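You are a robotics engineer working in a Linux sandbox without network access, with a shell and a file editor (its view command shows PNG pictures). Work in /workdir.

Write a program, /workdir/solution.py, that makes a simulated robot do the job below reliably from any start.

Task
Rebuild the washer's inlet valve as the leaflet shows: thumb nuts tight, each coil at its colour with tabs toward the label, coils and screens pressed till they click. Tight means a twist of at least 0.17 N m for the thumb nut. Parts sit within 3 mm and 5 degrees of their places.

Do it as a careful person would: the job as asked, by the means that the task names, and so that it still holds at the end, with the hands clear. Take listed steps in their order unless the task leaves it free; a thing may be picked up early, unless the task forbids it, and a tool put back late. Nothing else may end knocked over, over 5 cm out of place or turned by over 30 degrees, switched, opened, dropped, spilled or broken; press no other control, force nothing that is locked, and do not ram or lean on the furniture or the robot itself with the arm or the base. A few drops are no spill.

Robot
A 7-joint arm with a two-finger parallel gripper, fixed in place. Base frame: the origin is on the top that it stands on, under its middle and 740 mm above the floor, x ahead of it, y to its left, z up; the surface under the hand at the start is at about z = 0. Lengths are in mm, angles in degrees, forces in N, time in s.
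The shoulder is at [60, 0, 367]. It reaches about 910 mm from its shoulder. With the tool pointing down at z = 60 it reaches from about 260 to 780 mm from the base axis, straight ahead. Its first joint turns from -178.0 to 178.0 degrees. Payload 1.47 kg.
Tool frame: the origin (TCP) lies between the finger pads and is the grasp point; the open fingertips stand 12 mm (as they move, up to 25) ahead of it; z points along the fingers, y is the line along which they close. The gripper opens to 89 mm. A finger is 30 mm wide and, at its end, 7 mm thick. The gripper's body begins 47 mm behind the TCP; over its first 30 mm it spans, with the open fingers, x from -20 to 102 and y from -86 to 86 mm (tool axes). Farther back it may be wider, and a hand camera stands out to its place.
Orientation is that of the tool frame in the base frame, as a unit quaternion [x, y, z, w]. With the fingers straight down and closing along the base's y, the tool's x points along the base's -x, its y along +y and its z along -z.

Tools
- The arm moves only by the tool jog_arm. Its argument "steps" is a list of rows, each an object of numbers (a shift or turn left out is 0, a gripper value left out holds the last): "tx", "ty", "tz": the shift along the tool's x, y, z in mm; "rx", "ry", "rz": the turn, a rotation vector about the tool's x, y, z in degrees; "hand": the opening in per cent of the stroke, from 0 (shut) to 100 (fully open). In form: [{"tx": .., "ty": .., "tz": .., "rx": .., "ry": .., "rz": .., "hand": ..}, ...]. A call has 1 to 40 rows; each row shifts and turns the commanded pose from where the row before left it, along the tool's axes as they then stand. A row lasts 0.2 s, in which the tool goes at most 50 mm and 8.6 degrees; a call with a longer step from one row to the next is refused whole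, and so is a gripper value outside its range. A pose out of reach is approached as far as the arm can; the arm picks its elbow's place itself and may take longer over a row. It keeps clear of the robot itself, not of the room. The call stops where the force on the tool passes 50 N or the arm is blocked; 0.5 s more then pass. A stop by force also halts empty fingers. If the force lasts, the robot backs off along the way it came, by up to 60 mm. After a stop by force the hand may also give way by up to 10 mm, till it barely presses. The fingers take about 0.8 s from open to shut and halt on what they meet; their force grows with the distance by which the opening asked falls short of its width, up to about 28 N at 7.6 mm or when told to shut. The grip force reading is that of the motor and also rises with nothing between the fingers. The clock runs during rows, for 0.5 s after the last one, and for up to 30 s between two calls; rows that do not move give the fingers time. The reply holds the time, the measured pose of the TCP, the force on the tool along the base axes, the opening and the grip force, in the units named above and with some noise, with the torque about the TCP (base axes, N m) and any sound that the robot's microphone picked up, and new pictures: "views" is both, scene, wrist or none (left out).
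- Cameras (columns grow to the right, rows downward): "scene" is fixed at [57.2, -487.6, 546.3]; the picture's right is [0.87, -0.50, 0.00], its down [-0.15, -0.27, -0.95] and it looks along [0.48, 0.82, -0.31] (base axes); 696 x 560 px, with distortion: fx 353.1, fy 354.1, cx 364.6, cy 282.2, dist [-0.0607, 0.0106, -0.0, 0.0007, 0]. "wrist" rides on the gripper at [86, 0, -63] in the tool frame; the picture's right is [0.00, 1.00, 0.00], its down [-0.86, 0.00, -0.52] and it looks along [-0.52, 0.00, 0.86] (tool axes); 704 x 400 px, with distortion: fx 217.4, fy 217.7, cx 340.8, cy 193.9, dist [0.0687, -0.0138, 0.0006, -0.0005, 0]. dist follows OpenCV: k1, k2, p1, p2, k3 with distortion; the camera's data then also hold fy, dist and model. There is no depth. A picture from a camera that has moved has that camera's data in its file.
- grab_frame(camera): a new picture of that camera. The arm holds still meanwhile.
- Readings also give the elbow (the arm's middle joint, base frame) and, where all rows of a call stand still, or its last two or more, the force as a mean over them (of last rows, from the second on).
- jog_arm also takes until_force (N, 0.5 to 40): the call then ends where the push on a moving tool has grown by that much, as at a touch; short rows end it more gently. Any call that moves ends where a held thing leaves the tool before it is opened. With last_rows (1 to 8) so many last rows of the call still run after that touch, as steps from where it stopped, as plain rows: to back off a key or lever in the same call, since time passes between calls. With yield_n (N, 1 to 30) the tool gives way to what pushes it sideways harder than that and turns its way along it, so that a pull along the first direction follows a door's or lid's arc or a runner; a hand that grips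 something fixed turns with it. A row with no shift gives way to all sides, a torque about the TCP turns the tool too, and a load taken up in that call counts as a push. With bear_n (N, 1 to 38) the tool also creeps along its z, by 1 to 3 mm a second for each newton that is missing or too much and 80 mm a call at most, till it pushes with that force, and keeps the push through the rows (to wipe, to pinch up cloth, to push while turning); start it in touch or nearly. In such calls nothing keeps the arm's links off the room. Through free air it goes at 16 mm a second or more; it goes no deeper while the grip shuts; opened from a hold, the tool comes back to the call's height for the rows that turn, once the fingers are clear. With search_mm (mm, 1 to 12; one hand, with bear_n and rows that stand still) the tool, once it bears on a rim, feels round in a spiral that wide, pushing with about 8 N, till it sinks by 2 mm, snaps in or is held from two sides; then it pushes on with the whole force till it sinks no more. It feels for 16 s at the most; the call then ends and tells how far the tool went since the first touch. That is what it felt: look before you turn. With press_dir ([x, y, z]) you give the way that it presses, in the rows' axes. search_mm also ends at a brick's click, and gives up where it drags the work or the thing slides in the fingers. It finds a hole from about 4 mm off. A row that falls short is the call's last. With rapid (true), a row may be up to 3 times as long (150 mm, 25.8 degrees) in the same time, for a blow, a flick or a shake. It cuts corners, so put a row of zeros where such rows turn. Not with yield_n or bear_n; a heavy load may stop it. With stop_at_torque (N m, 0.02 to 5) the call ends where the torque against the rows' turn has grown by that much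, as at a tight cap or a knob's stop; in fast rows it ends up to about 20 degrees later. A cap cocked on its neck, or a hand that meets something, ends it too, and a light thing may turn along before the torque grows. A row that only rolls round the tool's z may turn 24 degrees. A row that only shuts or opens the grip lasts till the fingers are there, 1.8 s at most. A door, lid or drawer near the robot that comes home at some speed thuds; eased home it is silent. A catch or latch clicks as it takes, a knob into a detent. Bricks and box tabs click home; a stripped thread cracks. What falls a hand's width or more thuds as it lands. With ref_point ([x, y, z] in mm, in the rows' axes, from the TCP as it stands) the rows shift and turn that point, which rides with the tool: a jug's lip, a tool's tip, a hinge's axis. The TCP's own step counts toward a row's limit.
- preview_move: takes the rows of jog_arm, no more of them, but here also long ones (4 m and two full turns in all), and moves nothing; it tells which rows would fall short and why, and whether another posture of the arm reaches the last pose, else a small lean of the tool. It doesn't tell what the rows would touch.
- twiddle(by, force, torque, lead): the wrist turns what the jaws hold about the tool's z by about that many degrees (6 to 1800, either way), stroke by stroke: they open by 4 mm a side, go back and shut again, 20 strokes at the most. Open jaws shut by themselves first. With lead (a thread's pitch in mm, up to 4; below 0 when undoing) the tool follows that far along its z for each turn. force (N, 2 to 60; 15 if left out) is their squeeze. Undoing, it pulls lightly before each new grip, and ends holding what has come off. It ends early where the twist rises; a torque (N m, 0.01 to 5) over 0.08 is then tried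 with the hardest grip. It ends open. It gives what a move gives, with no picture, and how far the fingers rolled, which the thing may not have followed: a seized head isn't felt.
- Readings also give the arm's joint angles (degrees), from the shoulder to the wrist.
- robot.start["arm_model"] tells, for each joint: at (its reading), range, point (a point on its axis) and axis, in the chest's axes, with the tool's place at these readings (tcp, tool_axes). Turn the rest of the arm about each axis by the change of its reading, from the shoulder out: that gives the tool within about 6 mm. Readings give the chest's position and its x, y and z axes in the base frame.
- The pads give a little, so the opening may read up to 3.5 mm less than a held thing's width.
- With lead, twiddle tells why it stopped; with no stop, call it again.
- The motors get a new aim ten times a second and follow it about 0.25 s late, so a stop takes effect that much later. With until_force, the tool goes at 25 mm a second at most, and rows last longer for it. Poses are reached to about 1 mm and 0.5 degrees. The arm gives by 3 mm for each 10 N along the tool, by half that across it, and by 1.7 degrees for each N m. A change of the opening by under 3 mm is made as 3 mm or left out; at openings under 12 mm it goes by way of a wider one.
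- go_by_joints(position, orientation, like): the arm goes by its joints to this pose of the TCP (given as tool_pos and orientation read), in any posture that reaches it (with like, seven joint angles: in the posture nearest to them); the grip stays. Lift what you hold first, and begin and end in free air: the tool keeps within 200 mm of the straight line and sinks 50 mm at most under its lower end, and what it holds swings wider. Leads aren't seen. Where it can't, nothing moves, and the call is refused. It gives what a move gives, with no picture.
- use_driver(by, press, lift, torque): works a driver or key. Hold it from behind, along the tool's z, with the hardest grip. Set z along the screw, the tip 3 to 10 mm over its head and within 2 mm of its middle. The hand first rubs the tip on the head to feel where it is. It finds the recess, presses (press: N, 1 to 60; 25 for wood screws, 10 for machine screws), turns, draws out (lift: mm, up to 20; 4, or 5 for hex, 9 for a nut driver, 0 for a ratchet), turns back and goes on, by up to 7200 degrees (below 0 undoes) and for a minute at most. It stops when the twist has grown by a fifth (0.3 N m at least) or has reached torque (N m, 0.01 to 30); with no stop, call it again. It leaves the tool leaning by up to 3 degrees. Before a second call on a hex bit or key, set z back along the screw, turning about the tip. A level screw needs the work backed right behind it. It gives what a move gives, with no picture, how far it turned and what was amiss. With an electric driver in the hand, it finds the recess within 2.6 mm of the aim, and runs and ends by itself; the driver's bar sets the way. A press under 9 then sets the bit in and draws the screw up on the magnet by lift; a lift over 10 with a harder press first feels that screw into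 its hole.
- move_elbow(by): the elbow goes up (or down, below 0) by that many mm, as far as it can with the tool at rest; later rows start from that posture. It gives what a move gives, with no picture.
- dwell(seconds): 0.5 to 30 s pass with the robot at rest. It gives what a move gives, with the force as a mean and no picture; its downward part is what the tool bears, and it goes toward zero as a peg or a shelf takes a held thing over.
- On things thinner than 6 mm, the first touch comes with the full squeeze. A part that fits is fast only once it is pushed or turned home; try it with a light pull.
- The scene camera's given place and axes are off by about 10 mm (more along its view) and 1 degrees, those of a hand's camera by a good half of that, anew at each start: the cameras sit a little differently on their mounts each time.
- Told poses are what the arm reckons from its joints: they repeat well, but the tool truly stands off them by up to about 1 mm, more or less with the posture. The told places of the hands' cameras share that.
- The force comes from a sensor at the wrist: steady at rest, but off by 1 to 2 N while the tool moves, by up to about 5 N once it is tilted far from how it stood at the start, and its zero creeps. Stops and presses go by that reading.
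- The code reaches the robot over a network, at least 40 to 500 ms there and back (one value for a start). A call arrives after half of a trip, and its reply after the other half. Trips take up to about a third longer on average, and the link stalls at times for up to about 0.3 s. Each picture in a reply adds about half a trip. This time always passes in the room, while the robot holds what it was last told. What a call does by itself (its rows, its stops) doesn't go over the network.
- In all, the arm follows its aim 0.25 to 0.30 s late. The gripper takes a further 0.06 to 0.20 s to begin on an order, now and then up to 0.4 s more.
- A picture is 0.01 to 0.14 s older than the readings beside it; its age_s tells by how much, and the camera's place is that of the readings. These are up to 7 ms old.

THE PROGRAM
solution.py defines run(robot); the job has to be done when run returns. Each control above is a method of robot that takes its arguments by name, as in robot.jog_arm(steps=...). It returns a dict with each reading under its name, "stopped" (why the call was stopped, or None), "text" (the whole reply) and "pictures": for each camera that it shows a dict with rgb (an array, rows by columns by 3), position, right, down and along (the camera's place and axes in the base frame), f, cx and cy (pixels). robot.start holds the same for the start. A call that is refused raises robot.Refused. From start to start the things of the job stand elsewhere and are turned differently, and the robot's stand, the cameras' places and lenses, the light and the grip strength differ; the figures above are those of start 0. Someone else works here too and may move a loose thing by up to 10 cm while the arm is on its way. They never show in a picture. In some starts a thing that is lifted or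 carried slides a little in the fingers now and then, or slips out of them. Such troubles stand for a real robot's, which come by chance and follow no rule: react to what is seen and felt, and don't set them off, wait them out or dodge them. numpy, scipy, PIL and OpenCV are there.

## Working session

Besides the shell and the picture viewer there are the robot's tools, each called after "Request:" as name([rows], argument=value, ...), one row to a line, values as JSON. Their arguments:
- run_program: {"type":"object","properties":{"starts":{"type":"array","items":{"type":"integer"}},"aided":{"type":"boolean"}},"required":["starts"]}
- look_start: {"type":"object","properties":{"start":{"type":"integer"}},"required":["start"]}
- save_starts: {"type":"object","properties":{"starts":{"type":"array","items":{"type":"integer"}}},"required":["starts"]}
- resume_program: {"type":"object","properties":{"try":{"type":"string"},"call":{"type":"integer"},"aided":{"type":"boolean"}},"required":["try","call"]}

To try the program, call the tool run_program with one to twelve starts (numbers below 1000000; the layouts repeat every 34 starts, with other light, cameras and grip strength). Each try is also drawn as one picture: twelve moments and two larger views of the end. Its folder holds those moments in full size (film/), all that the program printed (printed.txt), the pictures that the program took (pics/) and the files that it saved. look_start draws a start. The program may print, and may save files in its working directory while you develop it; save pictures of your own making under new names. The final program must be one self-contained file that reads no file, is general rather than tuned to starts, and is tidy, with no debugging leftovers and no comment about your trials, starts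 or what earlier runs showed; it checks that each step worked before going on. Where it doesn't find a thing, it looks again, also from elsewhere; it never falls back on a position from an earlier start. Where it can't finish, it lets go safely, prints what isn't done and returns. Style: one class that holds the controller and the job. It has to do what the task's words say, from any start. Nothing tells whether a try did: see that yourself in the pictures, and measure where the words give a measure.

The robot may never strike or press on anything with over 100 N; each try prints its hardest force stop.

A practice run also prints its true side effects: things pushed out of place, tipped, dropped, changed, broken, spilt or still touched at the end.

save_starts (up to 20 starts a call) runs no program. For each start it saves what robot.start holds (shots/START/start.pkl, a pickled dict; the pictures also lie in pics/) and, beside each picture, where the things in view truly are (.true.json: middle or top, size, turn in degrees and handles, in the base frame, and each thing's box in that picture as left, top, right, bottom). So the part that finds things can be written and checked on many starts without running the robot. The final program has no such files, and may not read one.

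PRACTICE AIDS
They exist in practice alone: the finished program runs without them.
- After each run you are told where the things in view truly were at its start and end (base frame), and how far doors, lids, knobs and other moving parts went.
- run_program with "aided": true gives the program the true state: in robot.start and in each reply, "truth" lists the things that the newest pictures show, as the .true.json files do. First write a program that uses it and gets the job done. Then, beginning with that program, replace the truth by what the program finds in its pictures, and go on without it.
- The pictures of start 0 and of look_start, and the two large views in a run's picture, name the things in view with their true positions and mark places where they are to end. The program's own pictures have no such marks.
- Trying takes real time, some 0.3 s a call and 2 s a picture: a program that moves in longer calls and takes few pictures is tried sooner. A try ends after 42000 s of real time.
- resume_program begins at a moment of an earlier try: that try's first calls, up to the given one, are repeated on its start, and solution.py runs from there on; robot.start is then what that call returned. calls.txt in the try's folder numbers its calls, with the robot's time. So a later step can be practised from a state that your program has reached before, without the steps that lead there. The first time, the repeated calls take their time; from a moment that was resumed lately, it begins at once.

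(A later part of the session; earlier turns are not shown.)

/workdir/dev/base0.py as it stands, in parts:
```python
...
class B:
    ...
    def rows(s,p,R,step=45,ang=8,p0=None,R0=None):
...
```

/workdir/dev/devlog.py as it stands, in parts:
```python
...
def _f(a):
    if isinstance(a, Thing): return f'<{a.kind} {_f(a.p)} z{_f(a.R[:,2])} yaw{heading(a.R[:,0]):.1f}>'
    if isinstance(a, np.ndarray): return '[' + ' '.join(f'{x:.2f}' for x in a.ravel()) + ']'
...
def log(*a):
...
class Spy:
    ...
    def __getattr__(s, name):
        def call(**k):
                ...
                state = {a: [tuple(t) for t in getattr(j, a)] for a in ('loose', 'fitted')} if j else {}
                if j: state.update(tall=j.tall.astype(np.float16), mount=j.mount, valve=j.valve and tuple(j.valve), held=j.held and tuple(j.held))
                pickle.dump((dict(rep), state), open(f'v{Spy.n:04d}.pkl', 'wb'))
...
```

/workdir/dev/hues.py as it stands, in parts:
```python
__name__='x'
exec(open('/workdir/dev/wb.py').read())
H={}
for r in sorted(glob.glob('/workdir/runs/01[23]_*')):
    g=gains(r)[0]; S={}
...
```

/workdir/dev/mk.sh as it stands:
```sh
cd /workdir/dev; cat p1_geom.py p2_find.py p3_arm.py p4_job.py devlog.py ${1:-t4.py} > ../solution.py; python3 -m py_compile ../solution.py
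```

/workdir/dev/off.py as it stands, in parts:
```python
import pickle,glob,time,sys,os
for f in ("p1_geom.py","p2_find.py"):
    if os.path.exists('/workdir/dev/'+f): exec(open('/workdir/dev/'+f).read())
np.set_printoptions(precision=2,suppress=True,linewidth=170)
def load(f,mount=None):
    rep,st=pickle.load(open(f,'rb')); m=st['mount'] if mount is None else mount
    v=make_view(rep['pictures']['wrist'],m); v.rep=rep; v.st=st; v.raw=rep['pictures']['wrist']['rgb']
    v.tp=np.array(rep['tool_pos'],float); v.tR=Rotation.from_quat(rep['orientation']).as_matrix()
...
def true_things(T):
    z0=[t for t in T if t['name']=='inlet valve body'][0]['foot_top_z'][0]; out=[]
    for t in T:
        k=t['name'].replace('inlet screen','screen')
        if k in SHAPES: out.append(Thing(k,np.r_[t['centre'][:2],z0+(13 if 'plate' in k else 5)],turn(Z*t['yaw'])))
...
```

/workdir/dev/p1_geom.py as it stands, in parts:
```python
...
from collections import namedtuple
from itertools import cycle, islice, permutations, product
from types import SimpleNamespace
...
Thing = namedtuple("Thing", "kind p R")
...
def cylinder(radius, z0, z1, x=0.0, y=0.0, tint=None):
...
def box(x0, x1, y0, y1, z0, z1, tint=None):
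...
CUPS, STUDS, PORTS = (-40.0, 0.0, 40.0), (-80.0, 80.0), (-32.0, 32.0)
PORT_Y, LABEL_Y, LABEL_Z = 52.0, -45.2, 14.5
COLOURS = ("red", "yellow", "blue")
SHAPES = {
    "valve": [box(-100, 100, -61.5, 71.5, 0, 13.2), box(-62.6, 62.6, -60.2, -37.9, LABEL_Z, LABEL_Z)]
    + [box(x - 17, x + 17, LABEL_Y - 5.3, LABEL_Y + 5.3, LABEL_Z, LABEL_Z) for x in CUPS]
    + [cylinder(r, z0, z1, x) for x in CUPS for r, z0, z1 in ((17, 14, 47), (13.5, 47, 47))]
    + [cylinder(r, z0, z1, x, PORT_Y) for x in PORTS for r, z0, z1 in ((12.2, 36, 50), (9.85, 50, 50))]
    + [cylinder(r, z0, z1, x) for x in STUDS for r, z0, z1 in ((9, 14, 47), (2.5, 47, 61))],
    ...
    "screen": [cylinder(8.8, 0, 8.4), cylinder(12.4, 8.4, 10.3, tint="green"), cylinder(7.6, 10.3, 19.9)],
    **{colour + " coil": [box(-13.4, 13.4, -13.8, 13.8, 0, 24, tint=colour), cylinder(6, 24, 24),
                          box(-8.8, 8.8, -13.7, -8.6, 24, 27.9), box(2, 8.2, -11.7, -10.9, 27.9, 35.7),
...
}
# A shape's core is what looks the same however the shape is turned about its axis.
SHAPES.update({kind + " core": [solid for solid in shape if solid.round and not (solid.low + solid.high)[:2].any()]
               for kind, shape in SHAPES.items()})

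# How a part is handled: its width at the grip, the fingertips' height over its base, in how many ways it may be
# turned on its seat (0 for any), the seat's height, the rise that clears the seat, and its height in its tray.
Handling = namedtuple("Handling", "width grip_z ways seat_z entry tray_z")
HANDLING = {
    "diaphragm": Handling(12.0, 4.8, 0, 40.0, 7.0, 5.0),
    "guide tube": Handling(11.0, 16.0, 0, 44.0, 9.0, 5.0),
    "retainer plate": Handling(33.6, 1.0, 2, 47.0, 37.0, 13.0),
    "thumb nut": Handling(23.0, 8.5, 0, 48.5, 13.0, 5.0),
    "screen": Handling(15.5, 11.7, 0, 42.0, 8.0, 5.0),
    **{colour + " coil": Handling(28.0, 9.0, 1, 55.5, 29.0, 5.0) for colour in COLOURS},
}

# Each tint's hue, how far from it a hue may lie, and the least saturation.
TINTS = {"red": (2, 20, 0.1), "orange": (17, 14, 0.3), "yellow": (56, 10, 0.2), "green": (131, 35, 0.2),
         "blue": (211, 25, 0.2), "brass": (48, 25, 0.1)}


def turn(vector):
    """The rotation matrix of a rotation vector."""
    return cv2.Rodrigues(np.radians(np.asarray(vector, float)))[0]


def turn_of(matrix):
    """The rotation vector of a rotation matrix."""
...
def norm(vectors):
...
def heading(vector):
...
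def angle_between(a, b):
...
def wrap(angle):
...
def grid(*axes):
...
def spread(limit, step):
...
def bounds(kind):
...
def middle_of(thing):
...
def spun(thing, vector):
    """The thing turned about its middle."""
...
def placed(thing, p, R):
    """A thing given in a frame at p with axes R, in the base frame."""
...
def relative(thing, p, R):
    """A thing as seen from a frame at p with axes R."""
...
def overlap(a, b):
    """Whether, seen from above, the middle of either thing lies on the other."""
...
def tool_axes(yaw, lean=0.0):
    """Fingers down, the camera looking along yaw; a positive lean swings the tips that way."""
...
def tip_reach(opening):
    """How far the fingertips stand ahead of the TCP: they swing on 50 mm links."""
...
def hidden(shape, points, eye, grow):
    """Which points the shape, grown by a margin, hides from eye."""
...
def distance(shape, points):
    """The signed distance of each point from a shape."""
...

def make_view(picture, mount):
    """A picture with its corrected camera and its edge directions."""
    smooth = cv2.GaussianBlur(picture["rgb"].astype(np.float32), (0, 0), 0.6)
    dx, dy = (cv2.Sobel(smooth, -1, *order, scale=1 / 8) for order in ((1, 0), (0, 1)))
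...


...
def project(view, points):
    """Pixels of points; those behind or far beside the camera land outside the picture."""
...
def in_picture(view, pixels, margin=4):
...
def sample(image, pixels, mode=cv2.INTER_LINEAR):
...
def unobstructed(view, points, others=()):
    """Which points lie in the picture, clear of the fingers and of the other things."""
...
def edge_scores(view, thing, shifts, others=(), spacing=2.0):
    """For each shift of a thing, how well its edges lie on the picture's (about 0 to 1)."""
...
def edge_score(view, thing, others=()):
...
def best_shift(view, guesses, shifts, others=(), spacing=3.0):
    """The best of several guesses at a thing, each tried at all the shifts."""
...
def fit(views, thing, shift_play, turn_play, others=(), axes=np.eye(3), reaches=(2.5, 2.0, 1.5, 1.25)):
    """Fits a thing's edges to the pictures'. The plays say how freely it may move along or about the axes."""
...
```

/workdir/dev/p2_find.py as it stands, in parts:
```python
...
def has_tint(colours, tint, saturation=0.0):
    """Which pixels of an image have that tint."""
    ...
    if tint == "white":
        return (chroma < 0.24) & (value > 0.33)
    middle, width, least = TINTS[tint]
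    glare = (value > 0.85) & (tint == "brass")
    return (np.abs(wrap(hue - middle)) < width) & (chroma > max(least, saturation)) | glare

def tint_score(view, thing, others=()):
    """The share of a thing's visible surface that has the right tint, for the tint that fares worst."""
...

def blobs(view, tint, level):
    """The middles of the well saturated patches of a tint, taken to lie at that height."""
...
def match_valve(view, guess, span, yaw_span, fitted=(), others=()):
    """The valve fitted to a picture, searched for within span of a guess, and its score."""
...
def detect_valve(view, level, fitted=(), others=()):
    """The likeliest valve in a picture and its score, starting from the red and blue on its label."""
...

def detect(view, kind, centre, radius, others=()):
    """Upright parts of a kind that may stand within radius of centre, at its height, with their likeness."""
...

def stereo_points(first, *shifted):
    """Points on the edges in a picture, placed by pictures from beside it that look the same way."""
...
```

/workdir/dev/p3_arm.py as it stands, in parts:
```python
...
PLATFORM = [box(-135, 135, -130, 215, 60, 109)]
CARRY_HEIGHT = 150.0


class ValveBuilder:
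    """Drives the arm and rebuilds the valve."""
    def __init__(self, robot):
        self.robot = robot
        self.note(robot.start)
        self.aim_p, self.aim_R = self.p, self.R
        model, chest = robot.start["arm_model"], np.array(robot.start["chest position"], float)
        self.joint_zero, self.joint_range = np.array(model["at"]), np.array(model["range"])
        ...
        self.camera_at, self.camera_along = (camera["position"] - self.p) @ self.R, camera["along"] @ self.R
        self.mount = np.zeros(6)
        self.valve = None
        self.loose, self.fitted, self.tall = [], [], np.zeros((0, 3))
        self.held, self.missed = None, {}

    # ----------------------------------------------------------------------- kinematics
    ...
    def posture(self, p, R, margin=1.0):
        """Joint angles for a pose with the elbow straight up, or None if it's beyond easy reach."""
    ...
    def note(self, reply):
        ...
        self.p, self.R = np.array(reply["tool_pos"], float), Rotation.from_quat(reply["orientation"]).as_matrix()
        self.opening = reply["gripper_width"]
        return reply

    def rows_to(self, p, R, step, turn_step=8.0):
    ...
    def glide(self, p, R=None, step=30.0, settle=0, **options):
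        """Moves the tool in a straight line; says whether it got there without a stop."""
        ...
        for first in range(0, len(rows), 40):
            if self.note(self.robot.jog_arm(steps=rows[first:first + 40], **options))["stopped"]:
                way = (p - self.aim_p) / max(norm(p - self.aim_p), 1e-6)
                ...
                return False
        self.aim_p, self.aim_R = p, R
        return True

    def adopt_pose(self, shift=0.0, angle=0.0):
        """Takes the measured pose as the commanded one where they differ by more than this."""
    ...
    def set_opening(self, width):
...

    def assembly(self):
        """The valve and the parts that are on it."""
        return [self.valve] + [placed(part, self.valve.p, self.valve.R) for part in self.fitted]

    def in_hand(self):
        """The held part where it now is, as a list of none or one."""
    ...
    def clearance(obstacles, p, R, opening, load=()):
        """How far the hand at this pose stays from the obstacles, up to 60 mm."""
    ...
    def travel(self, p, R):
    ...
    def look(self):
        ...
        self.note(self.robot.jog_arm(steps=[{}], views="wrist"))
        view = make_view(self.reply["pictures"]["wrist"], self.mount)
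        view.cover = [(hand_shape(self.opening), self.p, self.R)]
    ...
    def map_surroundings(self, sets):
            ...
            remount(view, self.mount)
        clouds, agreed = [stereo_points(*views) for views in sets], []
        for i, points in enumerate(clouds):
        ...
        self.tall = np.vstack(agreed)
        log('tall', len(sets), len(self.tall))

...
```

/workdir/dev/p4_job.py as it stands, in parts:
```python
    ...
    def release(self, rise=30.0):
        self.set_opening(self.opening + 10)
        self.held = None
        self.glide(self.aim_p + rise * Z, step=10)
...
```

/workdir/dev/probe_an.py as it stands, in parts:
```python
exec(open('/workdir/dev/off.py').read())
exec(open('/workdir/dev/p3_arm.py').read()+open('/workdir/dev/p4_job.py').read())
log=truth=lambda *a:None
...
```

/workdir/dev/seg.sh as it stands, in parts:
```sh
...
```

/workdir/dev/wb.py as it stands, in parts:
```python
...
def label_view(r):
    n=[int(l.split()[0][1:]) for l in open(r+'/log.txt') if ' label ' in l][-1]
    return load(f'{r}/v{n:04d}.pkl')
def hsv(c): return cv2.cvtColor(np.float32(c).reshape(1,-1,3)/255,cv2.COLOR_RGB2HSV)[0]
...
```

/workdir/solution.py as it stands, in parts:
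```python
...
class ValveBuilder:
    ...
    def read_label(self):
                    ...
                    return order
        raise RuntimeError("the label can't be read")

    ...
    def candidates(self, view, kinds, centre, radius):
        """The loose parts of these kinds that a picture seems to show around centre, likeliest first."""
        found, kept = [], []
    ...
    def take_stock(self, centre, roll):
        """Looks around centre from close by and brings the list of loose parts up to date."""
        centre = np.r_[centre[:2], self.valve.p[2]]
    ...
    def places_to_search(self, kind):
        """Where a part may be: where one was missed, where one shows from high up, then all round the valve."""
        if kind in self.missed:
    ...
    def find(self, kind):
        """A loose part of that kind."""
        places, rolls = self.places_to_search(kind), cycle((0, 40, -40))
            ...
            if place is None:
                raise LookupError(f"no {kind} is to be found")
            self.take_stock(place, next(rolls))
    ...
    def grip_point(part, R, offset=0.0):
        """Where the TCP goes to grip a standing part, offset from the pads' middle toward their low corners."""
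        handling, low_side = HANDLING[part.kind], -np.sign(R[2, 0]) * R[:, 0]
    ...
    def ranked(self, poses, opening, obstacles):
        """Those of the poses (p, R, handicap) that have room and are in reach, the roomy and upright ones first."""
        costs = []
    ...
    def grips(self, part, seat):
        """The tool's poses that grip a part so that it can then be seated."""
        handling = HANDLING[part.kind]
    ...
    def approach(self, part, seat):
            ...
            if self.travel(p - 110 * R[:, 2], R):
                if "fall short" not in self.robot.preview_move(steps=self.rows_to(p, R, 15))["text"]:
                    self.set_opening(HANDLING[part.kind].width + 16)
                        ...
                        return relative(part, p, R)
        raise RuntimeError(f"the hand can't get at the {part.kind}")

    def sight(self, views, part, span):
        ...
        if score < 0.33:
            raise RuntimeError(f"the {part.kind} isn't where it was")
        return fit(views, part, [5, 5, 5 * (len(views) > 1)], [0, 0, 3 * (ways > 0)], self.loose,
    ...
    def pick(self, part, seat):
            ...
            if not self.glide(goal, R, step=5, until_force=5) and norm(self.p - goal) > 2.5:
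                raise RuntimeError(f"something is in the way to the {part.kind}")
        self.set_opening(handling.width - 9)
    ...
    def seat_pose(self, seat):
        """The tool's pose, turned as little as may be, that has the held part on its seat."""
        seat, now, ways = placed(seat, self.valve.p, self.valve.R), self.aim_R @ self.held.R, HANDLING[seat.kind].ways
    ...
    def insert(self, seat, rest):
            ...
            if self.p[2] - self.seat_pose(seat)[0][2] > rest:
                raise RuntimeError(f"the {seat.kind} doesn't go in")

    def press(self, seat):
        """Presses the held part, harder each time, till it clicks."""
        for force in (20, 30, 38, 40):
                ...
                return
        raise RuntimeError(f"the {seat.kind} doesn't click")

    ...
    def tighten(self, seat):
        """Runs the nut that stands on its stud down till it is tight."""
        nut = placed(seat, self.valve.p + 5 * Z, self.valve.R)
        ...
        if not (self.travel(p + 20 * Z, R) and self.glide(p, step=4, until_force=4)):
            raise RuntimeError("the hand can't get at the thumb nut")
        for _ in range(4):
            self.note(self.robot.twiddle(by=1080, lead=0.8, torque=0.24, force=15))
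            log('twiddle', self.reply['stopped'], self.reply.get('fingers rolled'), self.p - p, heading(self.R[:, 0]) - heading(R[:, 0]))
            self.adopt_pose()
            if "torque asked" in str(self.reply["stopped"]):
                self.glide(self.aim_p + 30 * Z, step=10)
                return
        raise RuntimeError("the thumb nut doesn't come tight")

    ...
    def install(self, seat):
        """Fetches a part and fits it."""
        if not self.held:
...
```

```bash
cd /workdir/dev && cp p4_job.py p4_v1.py && python3 - <<'E'
def sub(f,a,b,n=1):
    s=open(f).read(); assert a in s,(f,a); open(f,'w').write(s.replace(a,b) if n==0 else s.replace(a,b,n))
def between(f,a,b,new):
    s=open(f).read(); i=s.index(a); j=s.index(b,i); open(f,'w').write(s[:i]+new+s[j:])
f='p1_geom.py'
between(f,'    **{colour + " coil": [box(-13.4','}\n# A shape\'s core','''    **{colour + " coil": [box(-13.4, 13.4, -13.8, 13.8, 0, 24, tint=colour), box(-13.8, 13.8, -8.8, 8.8, 0.4, 23),
                          cylinder(6, 24, 24), box(-8.8, 8.8, -13.7, -8.6, 24, 27.9, tint="black"),
                          box(2, 8.2, -11.7, -10.9, 27.9, 35.7), box(-8.2, -2, -11.7, -10.9, 27.9, 35.7)]
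       for colour in COLOURS},
''')
between(f,'# How a part is handled','\n\ndef turn(','''# How a part is handled: its width at the grip, the fingertips' height over its base, in how many ways it may be
# turned on its seat (0 for any), the seat's height, the rise that clears the seat, the height over the seat under
# which it has gone in, and its height in its tray.
Handling = namedtuple("Handling", "width grip_z ways seat_z entry inside tray_z")
HANDLING = {
    "diaphragm": Handling(12.0, 3.6, 0, 40.0, 7.0, 5.0, 5.0),
    "guide tube": Handling(11.0, 16.0, 0, 44.0, 9.0, 1.8, 5.0),
    "retainer plate": Handling(33.6, 1.0, 2, 47.0, 37.0, 5.5, 13.0),
    "thumb nut": Handling(23.0, 8.0, 0, 48.5, 13.0, 9.8, 5.0),
    "screen": Handling(16.0, 10.4, 0, 42.0, 8.0, 4.5, 5.0),
    **{colour + " coil": Handling(28.0, 9.0, 1, 55.5, 29.0, 10.0, 5.0) for colour in COLOURS},
}
# These are gripped with the fingertips resting on their flange; those click home.
FLANGED = ("diaphragm", "screen")
CLICKING = ("screen", *(colour + " coil" for colour in COLOURS))

# Each tint's hue, how far from it a hue may lie, and the least saturation.
TINTS = {"red": (1, 18, 0.1), "orange": (14, 13, 0.3), "yellow": (54, 12, 0.15), "green": (132, 35, 0.2),
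         "blue": (215, 25, 0.2), "brass": (45, 22, 0.1)}
''')
sub(f,'''def make_view(picture, mount):
    """A picture with its corrected camera and its edge directions."""
    smooth = cv2.GaussianBlur(picture["rgb"].astype(np.float32), (0, 0), 0.6)''','''def make_view(picture, mount, gains):
    """A picture with its corrected colours and camera, and its edge directions."""
    smooth = cv2.GaussianBlur(np.float32(picture["rgb"] * gains), (0, 0), 0.6)''')
f='p2_find.py'
sub(f,'''        return (chroma < 0.24) & (value > 0.33)
''','''        return (chroma < 0.24) & (value > 0.3)
    if tint == "black":
        return chroma * value < 0.16
''')
f='p3_arm.py'
sub(f,'self.mount = np.zeros(6)','self.mount, self.gains = np.zeros(6), np.ones(3)')
sub(f,'["wrist"], self.mount)','["wrist"], self.mount, self.gains)')
sub('off.py',"v=make_view(rep['pictures']['wrist'],m)","v=make_view(rep['pictures']['wrist'],m,st.get('gains',np.ones(3)) if g is None else g)")
sub('off.py',"def load(f,mount=None)","def load(f,mount=None,g=None)")
E
cat > ed.py <<'E'
def sub(f,a,b,n=1):
    s=open(f).read(); assert a in s,(f,a); open(f,'w').write(s.replace(a,b) if n==0 else s.replace(a,b,n))
def between(f,a,b,new):
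    s=open(f).read(); i=s.index(a); j=s.index(b,i) if b else len(s); open(f,'w').write(s[:i]+new+s[j:])
E
python3 - <<'E'
exec(open('/workdir/dev/ed.py').read())
between('/workdir/dev/p2_find.py','def detect(view','def stereo_points','''def in_full_view(view, thing, others=()):
    """Whether most of a thing lies in the picture and is hidden by nothing."""
    points = grid(*np.linspace(*bounds(thing.kind), 5)[1:4].T) @ thing.R.T + thing.p
    return unobstructed(view, points, others).mean() > 0.7


def detect(view, kind, centre, radius, others=()):
    """Upright parts of a kind that may stand within radius of centre, at its height, with their likeness."""
    tile, peaks, found = grid(spread(15, 1.5), spread(15, 1.5), [0]), [], []
    spots = centre + grid(spread(radius, 30), spread(radius, 30), [0])
    for spot in spots[(norm(spots - centre) <= radius + 15) & in_picture(view, project(view, spots), 12)]:
        scores = edge_scores(view, Thing(kind + " core", spot, np.eye(3)), tile)
        peak = Thing(kind, spot + tile[scores.argmax()], np.eye(3))
        if scores.max() > 0.3 and max(tint_shares(view, peak)[:1], default=1) > 0.25:
            peaks.append((scores.max(), peak))
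    ways = HANDLING[kind].ways
    for _, peak in sorted(peaks, key=lambda item: -item[0])[:12]:
        for yaws in np.arange(0, 360 / ways, 6 / ways).reshape(4, -1) if ways else [[0]]:
            part = best_shift(view, [spun(peak, Z * yaw) for yaw in yaws], grid(spread(1, 1), spread(1, 1), [0]))
            part = fit([view], part, [2, 2, 0], [0, 0, 3 * (ways > 0)], others, reaches=(2, 1.5))
            if in_full_view(view, part, others):
                found.append((likeness(view, part, others), part))
    return found


''')
between('/workdir/dev/p2_find.py','def tint_score','def blobs','''def tint_shares(view, thing, others=()):
    """For each of a thing's tints, the share of its visible surface that shows it."""
    shape, matches = SHAPES[thing.kind], {}
    angles = np.radians(np.arange(15, 360, 30))
    for solid in (solid for solid in shape if solid.tint):
        ring = np.c_[np.cos(angles), np.sin(angles)]
        ring /= 1 if solid.round else np.abs(ring).max(1)[:, None]
        points = np.vstack([np.c_[ring * r, 0 * angles + z] for r, z in ((0.75, 1), (1, 0), (0.75, -1))])
        points = (solid.low + solid.high + points * (solid.high - solid.low)) / 2
        points = points[~hidden(shape, points, (view.p - thing.p) @ thing.R, -0.25)] @ thing.R.T + thing.p
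        points = points[unobstructed(view, points, others)]
        if len(points):
            found = has_tint(sample(view.rgb, project(view, points)[None]), solid.tint)[0]
            matches.setdefault(solid.tint, []).extend(found)
    return [np.mean(found) for found in matches.values()]


def likeness(view, thing, others=()):
    """How well a thing's edges and tints match the picture (about 0 to 1)."""
    return edge_score(view, thing, others) * 2 * min([0.5] + tint_shares(view, thing, others))


''')
E
cat > cands.py <<'E'
__name__='x'
exec(open('/workdir/dev/wb.py').read())
from multiprocessing import Pool
def work(r):
    g=gains(r)[0]; res=[]
    ns=sorted({int(l.split()[0][1:]) for l in open(r+'/log.txt') if ' cand ' in l})
    for n in ns[:7]:
        v=load(f'{r}/v{n:04d}.pkl',g=g); V=Thing(*v.st['valve']); asm=[V]+[placed(Thing(*t),V.p,V.R) for t in v.st['fitted']]
        rng=(V.p[2]-v.p[2])/v.R[2,2]; c=v.p+v.R[:,2]*rng
        if rng>400: continue
        T=[Thing(t['name'].replace('inlet screen','screen'),np.r_[t['centre'][:2],V.p[2]+5],turn(Z*t['yaw'])) for t in v.rep['truth'] if t['name'].replace('inlet screen','screen') in HANDLING and t['foot_top_z'][0]<V.p[2]+20]
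        for k in HANDLING:
            F=detect(v,k,np.r_[c[:2],V.p[2]+HANDLING[k].tray_z],170,asm)
            for t in T:
                if t.kind==k and norm(t.p-c)<170 and in_full_view(v,t,asm):
                    near=[(s,p) for s,p in F if norm((p.p-t.p)[:2])<6]; w=HANDLING[k].ways
                    ok=[s for s,p in near if not w or abs(wrap(w*turn_of(p.R@t.R.T)[2]))<15]; bad=[s for s,p in near if s not in ok]
                    res.append((k,'T',max(ok,default=0),r[-3:],n)); 
                    if w: res.append((k,'Y',max(bad,default=0)-max(ok,default=0),r[-3:],n))
            for s,p in F:
                if not overlap(p,V) and not any(t.kind==k and norm((p.p-t.p)[:2])<6 for t in T): res.append((k,'O' if any(overlap(p,t) for t in T) else 'F',s,r[-3:],n))
    return res
R=sum(Pool(2).map(work,sorted(glob.glob('/workdir/runs/01[23]_*'))),[]) if 0 else sum(map(work,sorted(glob.glob('/workdir/runs/01[23]_*'))),[])
for k in HANDLING:
    print(k)
    for c in 'TYOF':
        x=sorted([(round(float(a[2]),2),a[3]+':%d'%a[4]) for a in R if a[:2]==(k,c)],reverse=c!='T')
        if x: print('  ',c,len(x),' '.join('%.2f@%s'%y for y in x[:5]))
E
time python3 cands.py
```

```text
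diaphragm
   T 55 0.75@103:169 0.76@101:59 0.76@101:59 0.77@107:59 0.78@103:149
   F 1 0.00@104:218
guide tube
   T 73 0.43@102:147 0.48@102:131 0.53@101:59 0.53@106:59 0.53@107:203
   O 120 0.59@t52:217 0.52@107:203 0.52@107:203 0.52@106:59 0.52@104:218
   F 2 0.33@107:207 0.17@t52:217
retainer plate
   T 3 0.63@101:205 0.82@104:218 0.82@t52:217
   Y 3 -0.52@101:205 -0.63@t52:217 -0.69@104:218
   O 1060 0.60@t52:217 0.55@t52:217 0.54@104:218 0.54@104:218 0.51@105:218
   F 54 0.26@105:384 0.21@105:218 0.20@106:129 0.19@106:157 0.18@106:157
thumb nut
   T 8 0.75@105:218 0.77@101:205 0.80@105:218 0.82@107:201 0.88@104:325
   O 48 0.84@106:59 0.71@106:59 0.70@106:157 0.68@102:131 0.67@106:59
   F 9 0.31@102:59 0.23@101:59 0.22@104:218 0.21@105:218 0.21@101:125
screen
   T 53 0.53@101:125 0.54@t41:59 0.57@101:59 0.65@101:207 0.66@t62:59
   O 1 0.34@t48:59
red coil
   T 4 0.59@104:325 0.59@105:384 0.73@104:218 0.75@t52:217
   Y 4 -0.17@105:384 -0.33@t52:217 -0.38@104:218 -0.59@104:325
   O 332 0.35@104:218 0.34@106:59 0.33@t56:59 0.32@t64:59 0.32@106:59
   F 92 0.13@t52:59 0.12@103:129 0.11@103:129 0.10@104:59 0.10@104:59
yellow coil
   T 5 0.55@101:205 0.55@107:201 0.57@t52:217 0.61@105:218 0.73@105:384
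   Y 5 0.13@t52:217 -0.13@107:201 -0.22@105:218 -0.33@105:384 -0.55@101:205
   O 64 0.34@t52:217 0.28@105:218 0.24@t52:217 0.24@t52:217 0.24@t52:217
blue coil
   T 5 0.56@105:384 0.59@104:325 0.62@105:218 0.69@104:218 0.70@t52:217
   Y 5 -0.32@104:325 -0.35@105:384 -0.48@105:218 -0.69@104:218 -0.70@t52:217
   O 21 0.28@105:384 0.26@105:384 0.19@104:218 0.16@105:384 0.13@105:384
   F 3 0.15@107:201 0.10@107:201 0.04@107:201
real	3m7.102s
user	3m4.197s
sys	0m0.326s
```

```bash
cd /workdir/dev && python3 - <<'E'
exec(open('/workdir/dev/ed.py').read())
sub('p2_find.py','glare = (value > 0.85) & (tint == "brass")','glare = (value > 0.85) & (chroma < 0.3) & (tint == "brass")')
f='p3_arm.py'
sub(f,'''        self.loose, self.fitted, self.tall = [], [], np.zeros((0, 3))
        self.held, self.missed = None, {}
''','''        self.tall = np.zeros((0, 3))
        # Parts: lying about, as they stood when taken, as last known before they went missing, and on the valve.
        self.loose, self.taken, self.missed, self.fitted = [], [], [], []
        self.held, self.clicked = None, False
''')
sub(f,'''        self.opening = reply["gripper_width"]
''','''        self.opening = reply["gripper_width"]
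        self.clicked |= bool(re.search("snap|click", str(reply.get("heard"))))
''')
sub(f,'''        self.robot = robot
        self.note(robot.start)
''','''        self.robot = robot
        self.clicked = False
        self.note(robot.start)
''')
sub(f,"self.held, self.clicked = None, False","self.held = None")
between(f,'            if self.note(self.robot.jog_arm(steps=rows[first','        self.aim_p, self.aim_R = p, R\n        return True','''            reply = self.note(self.robot.jog_arm(steps=rows[first:first + 40], **options))
            if "on the row's line" in str(reply["stopped"]):
                way = (p - self.aim_p) / max(norm(p - self.aim_p), 1e-6)
                self.aim_p = self.aim_p + way * (way @ (self.p - self.aim_p))
                self.adopt_pose(1.5, 0.7)
                return False
            if reply["stopped"] or "out of reach" in reply["text"]:
                self.adopt_pose()
                return False
''')
between(f,'        clouds, agreed = [stereo','        log(\'tall\'','''        clouds, agreed = [], []
        for views in sets:
            points = stereo_points(*views)
            offsets = points - self.valve.p
            clouds.append(points[(offsets[:, 2] > 60) & (offsets[:, 2] < 330) & (norm(offsets[:, :2]) > 110)
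                                 & (distance(PLATFORM, points) > 40)])
        for i, points in enumerate(clouds):
            rest = cKDTree(np.vstack(clouds[:i] + clouds[i + 1:]))
            agreed.append(points[rest.query_ball_point(points, 35, return_length=True) > 8])
        self.tall = np.vstack(agreed)
''')
E
grep -h "out of reach" ../runs/01[23]*/spy.txt | cut -c1-60,130-330 | head; W=200 ./seg.sh 013_start106 116 116 spy
```

```text
#194 297.2 jog_arm until_force=5 n=6 tx=-6.92 ty=0.24 tz=28.26.8 g0.0  {'out of reach, approached as far as the arm can': "row 6 (row 6: the arm would meet the robot's body; short by 5.0 mm and 0.0 degrees)"}
#124 237.2 jog_arm until_force=6 n=9 tx=-18.3 tz=-41.11 -> [0  {'out of reach, approached as far as the arm can': "row 7 (row 7: the arm would meet the robot's body; short by 4.0 mm and 0.0 degrees)", 'stops so far': '1, the hardest at 50 N'}
#144 269.2 jog_arm until_force=6 n=9 tx=-18.3 tz=-41.11 -> [0  {'out of reach, approached as far as the arm can': "row 7 (row 7: the arm would meet the robot's body; short by 4.0 mm and 0.0 degrees)", 'stops so far': '2, the hardest at 50 N'}
#182 330.6 jog_arm until_force=6 n=10 tx=-18.3 tz=-41.11 -> 0  {'out of reach, approached as far as the arm can': "row 5 (row 5: the arm would meet the robot's body; short by 4.0 mm and 0.0 degrees)", 'stops so far': '2, the hardest at 50 N'}
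#118 216.3 jog_arm until_force=5 n=6 tx=-3.47 ty=-0.01 tz=27.5 g0.1  {'out of reach, approached as far as the arm can': "row 6 (row 6: the arm would meet the robot's body; short by 5.0 mm and 0.0 degrees)"}
#116 212.9 jog_arm n=4 tz=65.0 -> [184.9, 191.7, 74.1] F[0.1, 0.3, 0.0] T[-0.07, 0.02, -0.01] w27.5 g0.0  
```

```bash
cd /workdir/dev && cat > p4_job.py <<'E'

    def read_label(self):
        """The colour that the label gives each of the three places. Its paper sets the white balance."""
        paper = grid(spread(58, 1), LABEL_Y - 10 + spread(2, 1), [LABEL_Z])[None]
        patches = np.array([grid(x + spread(12, 3), LABEL_Y + spread(3, 1.5), [LABEL_Z]) for x in CUPS])
        for view in self.views_of(self.valve.p, product((230, 300), (0, 70, -70, 140), (-25,))):
            white, colours = (sample(view.rgb, project(view, points @ self.valve.R.T + self.valve.p))
                              for points in (paper, patches))
            white = np.percentile(white[0], 80, axis=0) + 1
            shares = {colour: has_tint(colours * white.mean() / white, colour, 0.22).mean(1) for colour in COLOURS}
            log('label', white, shares)
            for order in permutations(COLOURS):
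                if min(shares[colour][i] for i, colour in enumerate(order)) > 0.5:
                    self.gains = white.mean() / white
                    return order
        raise RuntimeError("the label can't be read")

    def watch_valve(self, view, guess=None):
        """Brings the valve's place up to date from a picture; says whether it shows there."""
        valve, score = match_valve(view, guess or self.valve, 6, 2, self.fitted, self.in_hand())
        if score > 0.5:
            level = Thing("valve", np.r_[valve.p[:2], self.valve.p[2]], turn(Z * heading(valve.R[:, 0])))
            others = [placed(part, level.p, level.R) for part in self.fitted] + self.in_hand()
            was = self.valve  # dev
            self.valve = fit([view], level, [2, 2, 0], [0, 0, 1], others)
            log('valve', score, self.valve.p - was.p, turn_of(self.valve.R @ was.R.T)[2])
        return score > 0.5

    def regain_valve(self):
        """Looks for the valve around where it last was."""
        for view in self.views_of(self.valve.p, product((280, 380), (0, 70, -70), (-22,))):
            if self.watch_valve(view) or self.watch_valve(view, detect_valve(view, self.valve.p[2], self.fitted)[0]):
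                return
        raise RuntimeError("the valve can't be found again")

    # ----------------------------------------------------------------------- finding parts

    def candidates(self, view, kinds, centre, radius):
        """The loose parts of these kinds that a picture seems to show around centre, likeliest first."""
        found, kept = [], []
        for kind in kinds:
            level = self.valve.p[2] + HANDLING[kind].tray_z
            found += detect(view, kind, np.r_[centre[:2], level], radius, self.assembly() + self.in_hand())
        for score, part in sorted(found, key=lambda item: -item[0] - 0.3 * (HANDLING[item[1].kind].ways > 0)):
            beside_tall = norm((self.tall - part.p)[:, :2]).min(initial=99) < 25
            if score > 0.4 and not beside_tall and not any(overlap(part, other) for other in kept + [self.valve]):
                kept.append(part)
                log('   cand', score, part)
        return kept

    def take_stock(self, centre, roll=0):
        """Looks around centre from close by and brings the list of loose parts up to date."""
        centre = np.r_[centre[:2], self.valve.p[2]]
        for view in self.views_of(centre, product((250, 330), (roll, 0, 50, -50), (-20, -30, -5, 10))):
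            fresh = self.candidates(view, HANDLING, centre, 170)
            self.loose = fresh + [part for part in self.loose if not any(overlap(part, new) for new in fresh) and (
                norm(part.p - centre) > 150 or not in_full_view(view, part) or overlap(part, self.valve))]
            return

    def places_to_search(self, kind):
        """Where a part may be: where one was missed, where one shows from high up, then all round the valve."""
        yield from (part.p for part in self.missed[::-1] if part.kind == kind)
        for view in self.views_of(self.valve.p, [(450, roll, -22) for roll in (90, -90, 0)]):
            yield from (part.p for part in self.candidates(view, [kind], self.valve.p, 480)[:3])
        for radius, bearing in product((220, 400), range(0, 360, 45)):
            yield self.valve.p + turn(Z * bearing) @ X * radius

    def find(self, kind):
        """A loose part of that kind."""
        places, rolls = self.places_to_search(kind), cycle((0, 40, -40))
        while not (known := [part for part in self.loose if part.kind == kind]):
            place = next(places, None)
            if place is None:
                raise LookupError(f"no {kind} is to be found")
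            self.take_stock(place, next(rolls))
        return min(known, key=lambda part: norm(part.p - self.valve.p))

    # ----------------------------------------------------------------------- planning grips

    @staticmethod
    def grip_point(part, R, offset=0.0):
        """Where the TCP goes to grip a standing part, offset from the pads' middle toward their low corners."""
        handling, low_side = HANDLING[part.kind], -np.sign(R[2, 0]) * R[:, 0]
        corner_drop = min(9.5, 15 - offset) * abs(R[2, 0] / R[2, 2])
        tips = part.p + part.R[:, 2] * (handling.grip_z + corner_drop) - offset * low_side
        return tips - R[:, 2] * tip_reach(handling.width)

    def ranked(self, poses, opening):
        """Those of the poses (p, R, handicap) that have room and are in reach, the roomy and upright ones first."""
        obstacles, costs = self.obstacles(), []
        for p, R, handicap in poses:
            room = self.clearance(obstacles, p, R, opening)
            roll = abs(wrap(heading(R[:, 1]) - 90 - heading(self.shoulder - p)))
            cost = handicap + angle_between(R[:, 2], -Z) + 0.03 * roll + 0.7 * max(0, 10 - room)
            costs.append(cost if room > 0 else np.inf)
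        for i in np.argsort(costs):
            p, R, _ = poses[i]
            if costs[i] < np.inf and all(self.posture(p - back * R[:, 2], R, 4) is not None for back in (0, 90, 130)):
                yield p, R

    def placings(self, held, place):
        """The tool's poses that put a part, held like this, just over a place."""
        ways = HANDLING[place.kind].ways or 12
        axes = [place.R @ turn(Z * 360 * i / ways) @ held.R.T for i in range(ways)]
        return self.ranked([(place.p + 8 * Z - R @ held.p, R, 0) for R in axes], HANDLING[place.kind].width + 10)

    def grips(self, part, seat):
        """The tool's poses that grip a part so that it can then be seated."""
        handling = HANDLING[part.kind]
        yaws = heading(part.R[:, 0]) + np.array([0, 180]) if handling.ways else \
            heading(self.shoulder - part.p) + spread(140, 20)
        poses = []
        for yaw, lean in product(yaws, spread(27, 3)):
            R = tool_axes(yaw, lean)
            poses.append((self.grip_point(part, R, 9 * (part.kind in FLANGED and abs(lean) > 7)), R, 0))
        for p, R in self.ranked(poses, handling.width + 16):
            if next(self.placings(relative(part, p, R), self.on_valve(seat)), None):
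                yield p, R

    # ----------------------------------------------------------------------- picking

    def approach(self, part, grips):
        """Brings the open hand to 45 mm from one of the grips; gives the part's place in that grip."""
        for p, R in islice(grips, 0, 24, 3):
            log('grip', p, heading(R[:, 1]) - 90, R[:, 2])
            if self.travel(p - 110 * R[:, 2], R):
                self.set_opening(HANDLING[part.kind].width + 16)
                in_reach = "fall short" not in self.robot.preview_move(steps=self.rows_to(p, R, 15))["text"]
                if in_reach and self.glide(p - 45 * R[:, 2], step=20):
                    return relative(part, p, R)
        raise RuntimeError(f"the hand can't get at the {part.kind}")

    def confirm(self, view, part):
        """The part as a picture from close by shows it; a part that stands otherwise needs a new approach."""
        others = self.loose + self.assembly()
        score, seen = max(detect(view, part.kind, part.p, 0, others), key=lambda item: item[0], default=(0, None))
        log('sight', score, seen)
        if score < 0.36:
            self.missed.append(part)
            raise RuntimeError(f"the {part.kind} isn't where it was")
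        if abs(wrap(turn_of(seen.R @ part.R.T)[2] * HANDLING[part.kind].ways)) > 20:
            self.loose.append(seen)
            return None
        return seen if seen.R[:, 0] @ part.R[:, 0] > 0 else spun(seen, 180 * Z)

    def refine(self, views, part):
        """A standing part fitted to those of the pictures that show it well."""
        others, turn_play, good = self.loose + self.assembly(), [0, 0, 3 * (HANDLING[part.kind].ways > 0)], []
        for view in views:
            seen = best_shift(view, [part], grid(spread(3, 0.7), spread(3, 0.7), [0]), others)
            good += [view] * (edge_score(view, seen, others) > 0.35)
        return fit(good, part, [5, 5, 5 * (len(good) > 1)], turn_play, others, reaches=(4, 3, 2, 1.5, 1.25))

    def pick(self, seat):
        """Takes up a part for a seat, looking at it thrice on the way down."""
        handling, part = HANDLING[seat.kind], None
        while part is None:
            known = self.find(seat.kind)
            self.loose = [other for other in self.loose if other is not known]
            grip = self.approach(known, self.grips(known, seat))
            views = [self.look()]
            part = self.confirm(views[0], known)
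        hover = 2.5 * (part.kind in FLANGED)
        for back in (18, hover, hover):
            R = part.R @ grip.R.T
            goal = part.p - R @ (grip.p + back * Z)
            if not self.glide(goal, R, step=5, until_force=5) and norm(self.p - goal) > 2.5:
                raise RuntimeError(f"something is in the way to the {part.kind}")
            if len(views) < 3:
                views.append(self.look())
                part = self.refine(views, part)
                log('sighted', part); truth(part.kind, part.p)
        if hover:
            self.set_opening(handling.width + 5)
            self.glide(self.aim_p - 7 * Z, step=0.7, until_force=3)
            part = part._replace(p=np.r_[part.p[:2], placed(grip, self.p, self.R).p[2]])
            part = fit(views[1:2], part, [3, 3, 0], [0, 0, 0], reaches=(4, 3, 2, 1.5))
            log('touched', part)
        self.set_opening(handling.width - 9)
        held = relative(part, self.p, self.R)
        self.held = held._replace(p=held.p * [1, 0, 1])
        self.taken.append(part)
        self.check_grip()
        if not self.withdraw(max(20, handling.entry + 5)):
            raise RuntimeError(f"the {part.kind} doesn't come free")

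    def check_grip(self):
        """Makes sure that the fingers still hold what they took."""
        if self.held and abs(self.opening - HANDLING[self.held.kind].width) > 3.5:
            self.missed += self.in_hand()
            self.held = None
            raise RuntimeError(f"the {self.missed[-1].kind} isn't in the fingers")

    def withdraw(self, length):
        """Draws the hand back gently, straight up with a part that is on the valve; says whether it came free."""
        way = Z if any(overlap(part, self.valve) for part in self.in_hand()) else -self.aim_R[:, 2]
        free = self.glide(self.aim_p + length * way, step=5, until_force=7)
        self.check_grip()
        return free

    def release(self):
        self.set_opening(self.opening + 10)
        self.held = None
        self.withdraw(30)

    def carry(self, poses, rise):
        """Takes the held part to so far over one of the poses; says whether it got there."""
        for p, R in islice(poses, 3):
            arrived = self.travel(p + rise * Z, R)
            self.check_grip()
            if arrived:
                return True
        return False

    def set_down(self):
        """Stands the held part on a free place from which one like it was taken."""
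        for place in self.taken:
            if place.kind == self.held.kind and not any(overlap(place, other) for other in self.loose + [self.valve]):
                if self.carry(self.placings(self.held, place), 40):
                    self.glide(self.aim_p - 55 * Z, step=2.5, until_force=4)
                    self.loose.append(place)
                    log('set down', place)
                    return self.release()
        raise RuntimeError(f"there is no place to put the {self.held.kind} down")

    # ----------------------------------------------------------------------- seating

    def watch_held(self, view):
        """Finds whether a part that shows well between the fingers has slid in them."""
        was = self.in_hand()[0]
        guesses = [spun(was, self.R[:, 1] * angle) for angle in spread(20, 4)]
        slid = best_shift(view, guesses, grid(spread(8, 1), [0], spread(8, 1)) @ self.R.T)
        slid = fit([view], slid, [3, 0.3, 3], [0.2, 5, 0.2], axes=self.R)
        kept = fit([view], was, [0.5, 0.3, 0], [0.2, 0.3, 0.2], axes=self.R)
        log('held', *[(edge_score(view, t), (t.p - was.p) @ self.R, turn_of(t.R @ was.R.T) @ self.R) for t in (kept, slid)], edge_score(view, was)); truth(was.kind, was.p)
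        if HANDLING[was.kind].width > 20 and edge_score(view, slid) > edge_score(view, kept) + 0.08:
            self.held = relative(slid, self.p, self.R)
            log('SLID')

    def seat_pose(self, seat):
        """The tool's pose, turned as little as may be, that has the held part on its seat."""
        seat, now, ways = self.on_valve(seat), self.aim_R @ self.held.R, HANDLING[seat.kind].ways
        off = turn_of(now @ seat.R.T)[2]
        R = turn(Z * (off - (wrap(off * ways) / ways if ways else 0))) @ seat.R @ self.held.R.T
        return seat.p - R @ self.held.p, R

    def line_up(self, seat):
        """Brings the held part just over its seat, going by pictures of both."""
        arrived = False
        for _ in range(6):
            if not arrived and not self.carry(self.placings(self.held, self.on_valve(seat)), 100 - seat.p[2]):
                break
            view = self.look()
            self.check_grip()
            self.watch_held(view)
            if not (arrived := self.watch_valve(view)):
                self.regain_valve()
                continue
            p, R = self.seat_pose(seat)
            p += (HANDLING[seat.kind].entry + 10) * Z
            close = norm(p - self.p) < 2
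            arrived = self.glide(p, R, step=5, until_force=6)
            self.check_grip()
            if arrived and close:
                return
        raise RuntimeError(f"the {seat.kind} can't be brought over its seat")

    def lower(self, seat, force, aside=0 * X):
        """Lowers the held part till it meets that force."""
        p, R = self.seat_pose(seat)
        self.glide(p + aside - (2.5 + 0.4 * force) * Z, R, step=1.5, until_force=force)
        log('lower', force, self.p - p, self.reply['force'], self.reply.get('heard'))
        self.check_grip()

    def feel_round(self):
        """Lets the held part feel for the opening on whose rim it stands."""
        self.note(self.robot.jog_arm(steps=[{}] * 3, bear_n=6, search_mm=3, press_dir=(-Z @ self.R).tolist()))
        self.adopt_pose()
        self.check_grip()

    def insert(self, seat):
        """Puts the held part into its seat. A diaphragm, which cocks if dragged, is tried at spot after spot."""
        def inside():
            log('height', self.p[2] - self.seat_pose(seat)[0][2])
            return self.p[2] - self.seat_pose(seat)[0][2] < HANDLING[seat.kind].inside

        self.clicked = False
        self.line_up(seat)
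        self.lower(seat, 4)
        for bearing in (0, 180, 60, 240, 120, 300) if seat.kind == "diaphragm" else (None, None):
            if inside():
                return
            if bearing is None:
                self.feel_round()
                log('search')
            else:
                aside = turn(Z * bearing) @ X * 1.8
                self.glide(self.seat_pose(seat)[0] + aside + 12 * Z, step=2, until_force=6)
                self.lower(seat, 4, aside)
        if not inside():
            raise RuntimeError(f"the {seat.kind} doesn't go in")

    def press(self, seat):
        """Presses the held part, harder each time, till it clicks."""
        for force in (20, 30, 38, 40):
            if not self.clicked:
                self.lower(seat, force)
        self.glide(np.r_[self.aim_p[:2], self.p[2]], step=3)
        if not self.clicked:
            raise RuntimeError(f"the {seat.kind} doesn't click")

    def tighten(self, seat):
        """Runs the nut that stands on its stud down till it is tight."""
        p, obstacles = self.grip_point(self.on_valve(seat), tool_axes(0)) + 5.5 * Z, self.obstacles()
        facing, rolled = heading(self.shoulder - p), 0

        def merit(roll):
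            room = [self.clearance(obstacles, p + 10 * Z, tool_axes(facing + roll - swept), 31)
                    for swept in range(0, 211, 15)]
            return min(*room, 4) - 0.01 * abs(roll - 80)

        R = tool_axes(facing + max(range(0, 161, 20), key=merit))
        if not (self.travel(p + 30 * Z, R) and self.glide(p, step=4, until_force=4)):
            raise RuntimeError("the hand can't get at the thumb nut")
        for _ in range(5):
            reply = self.note(self.robot.twiddle(by=1080, lead=THREAD_PITCH, torque=NUT_TORQUE, force=15))
            log('twiddle', reply['stopped'], reply.get('fingers rolled'), self.p - p, reply.get('heard'))
            self.adopt_pose()
            rolled += reply.get("fingers rolled", 0)
            if "torque asked" in str(reply["stopped"]):
                return self.withdraw(30)
        raise RuntimeError("the thumb nut doesn't come tight")

    def seen_on_seat(self, view, seat):
        """Whether a picture shows the part on its seat."""
        part, ways = self.on_valve(seat), HANDLING[seat.kind].ways
        others = [self.valve] + [self.on_valve(other) for other in self.fitted if other is not seat]
        seen = fit([view], part, [2, 2, 2], [3, 3, 3 * (ways > 0)], others[1:])
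        shift, spin = norm(middle_of(seen) - middle_of(part)), norm(turn_of(seen.R @ part.R.T))
        log('seat', seat.kind, edge_score(view, seen, others[1:]), tint_shares(view, seen, others[1:]), shift, spin); truth(seat.kind, part.p)
        return edge_score(view, seen, others[1:]) > 0.33 and shift < 3 and spin < 5

    def is_seated(self, seat):
        """Whether the part is seen on its seat, from here or else from another side."""
        elsewhere = self.views_of(self.on_valve(seat).p, product((170,), (0, 70, -70), (-20,)))
        return any(self.seen_on_seat(view, seat) for view in chain([self.look()], elsewhere))

    # ----------------------------------------------------------------------- the job

    def install(self, seat):
        """Fetches a part and fits it."""
        self.pick(seat)
        self.insert(seat)
        if seat.kind in CLICKING:
            self.press(seat)
        self.release()
        if seat.kind == "thumb nut":
            self.tighten(seat)
        if not self.is_seated(seat):
            self.loose.append(self.on_valve(seat))
            raise RuntimeError(f"the {seat.kind} isn't on its seat")
        self.fitted.append(seat)

    def free_hand(self):
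        """Draws back from a mishap and puts down what is held."""
        if not self.withdraw(45) and self.held:
            self.loose += self.in_hand()
            self.release()
        if self.held:
            self.set_down()

    def rebuild(self):
        self.spot_valve()
        sets = self.stereo_sets()
        self.map_surroundings(sets)
        self.calibrate()
        self.map_surroundings(sets)
        places = [(kind, x, 0) for kind in ("diaphragm", "guide tube") for x in CUPS] + [("retainer plate", 0, 0)]
        places += [("thumb nut", x, 0) for x in STUDS] + [("screen", x, PORT_Y) for x in PORTS]
        places += [(colour + " coil", x, 0) for colour, x in zip(self.read_label(), CUPS)]
        self.experiment()  # dev
        for kind, x, y in places:
            seat = Thing(kind, np.array([x, y, HANDLING[kind].seat_z]), np.eye(3))
            for attempt in range(8):
                try:
                    log('=====', kind, x, time.process_time())
                    if attempt:
                        self.free_hand()
                        self.set_opening(89)
                        self.take_stock(self.p)
                    self.install(seat)
                    break
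                except (RuntimeError, self.robot.Refused) as trouble:
                    log('TROUBLE', trouble); self.look()
            else:
                raise LookupError(kind)
        self.glide(self.aim_p + 100 * Z)
E
python3 - <<'E'
exec(open('/workdir/dev/ed.py').read())
sub('p1_geom.py','from itertools import cycle','from itertools import chain, cycle')
sub('p3_arm.py','CARRY_HEIGHT = 150.0\n','CARRY_HEIGHT = 150.0\nTHREAD_PITCH, NUT_TORQUE = 0.8, 0.24\n')
sub('p3_arm.py','''    def assembly(self):
        """The valve and the parts that are on it."""
        return [self.valve] + [placed(part, self.valve.p, self.valve.R) for part in self.fitted]
''','''    def on_valve(self, seat):
        return placed(seat, self.valve.p, self.valve.R)

    def assembly(self):
        """The valve and the parts that are on it."""
        return [self.valve] + [self.on_valve(seat) for seat in self.fitted]
''')
sub('devlog.py','mount=j.mount,','mount=j.mount, gains=j.gains,')
sub('devlog.py',"z{_f(a.R[:,2])} yaw","t{angle_between(a.R[:,2],Z):.0f} yaw")
E
cat > t4.py <<'E'
ValveBuilder.experiment=lambda b:None
def run(robot):
    robot=Spy(robot); Spy.me=robot; b=ValveBuilder(robot); Spy.job=b
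    pickle.dump(robot.start.get('truth'),open('truth0.pkl','wb'))
    try: b.rebuild()
    except LookupError as e:
        log('GAVE UP',e); print('GAVE UP',e)
        if type(e) is not LookupError: raise
E
cp t4.py t6.py; cat >> t6.py <<'E'
def experiment(b):
    seat=Thing('diaphragm',np.array([0,0,40.]),np.eye(3))
    for lean,off in ((0,0),(6,0),(12,9),(18,9),(24,9),(24,11),(24,13),(-24,9),(-24,11),(-24,13),(18,7),(12,0)):
        def grips(part,seat):
            for d in (0,0,0,30,30,30,-30,-30,-30):
                R=tool_axes(heading(b.shoulder-part.p)+d,lean); yield b.grip_point(part,R,off),R
        b.grips=grips; log('EXP',lean,off)
        try:
            b.pick(seat); home=b.taken[-1]; b.look(); log('UP',b.opening,b.in_hand()[0]); truth('diaphragm',b.p)
            p=b.aim_p; b.glide(p+60*Z,step=40); b.glide(p+60*Z+40*Y,step=40); b.glide(p+60*Z,step=40); b.glide(home.p+12*Z-b.aim_R@b.held.p,step=20)
            b.look(); log('SHAKEN',b.opening,b.in_hand()[0]); truth('diaphragm',b.p)
            b.glide(b.aim_p-16*Z,step=1.5,until_force=4); b.look(); log('DOWN',b.opening,b.in_hand()[0]); truth('diaphragm',b.p)
            b.release(); b.loose.append(home)
        except RuntimeError as e:
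            log('TROUBLE',e); b.look(); b.withdraw(45); b.set_opening(89); b.take_stock(b.p)
    raise LookupError('done')
ValveBuilder.experiment=experiment
E
sh mk.sh t6.py
```

```text
(no output)
```

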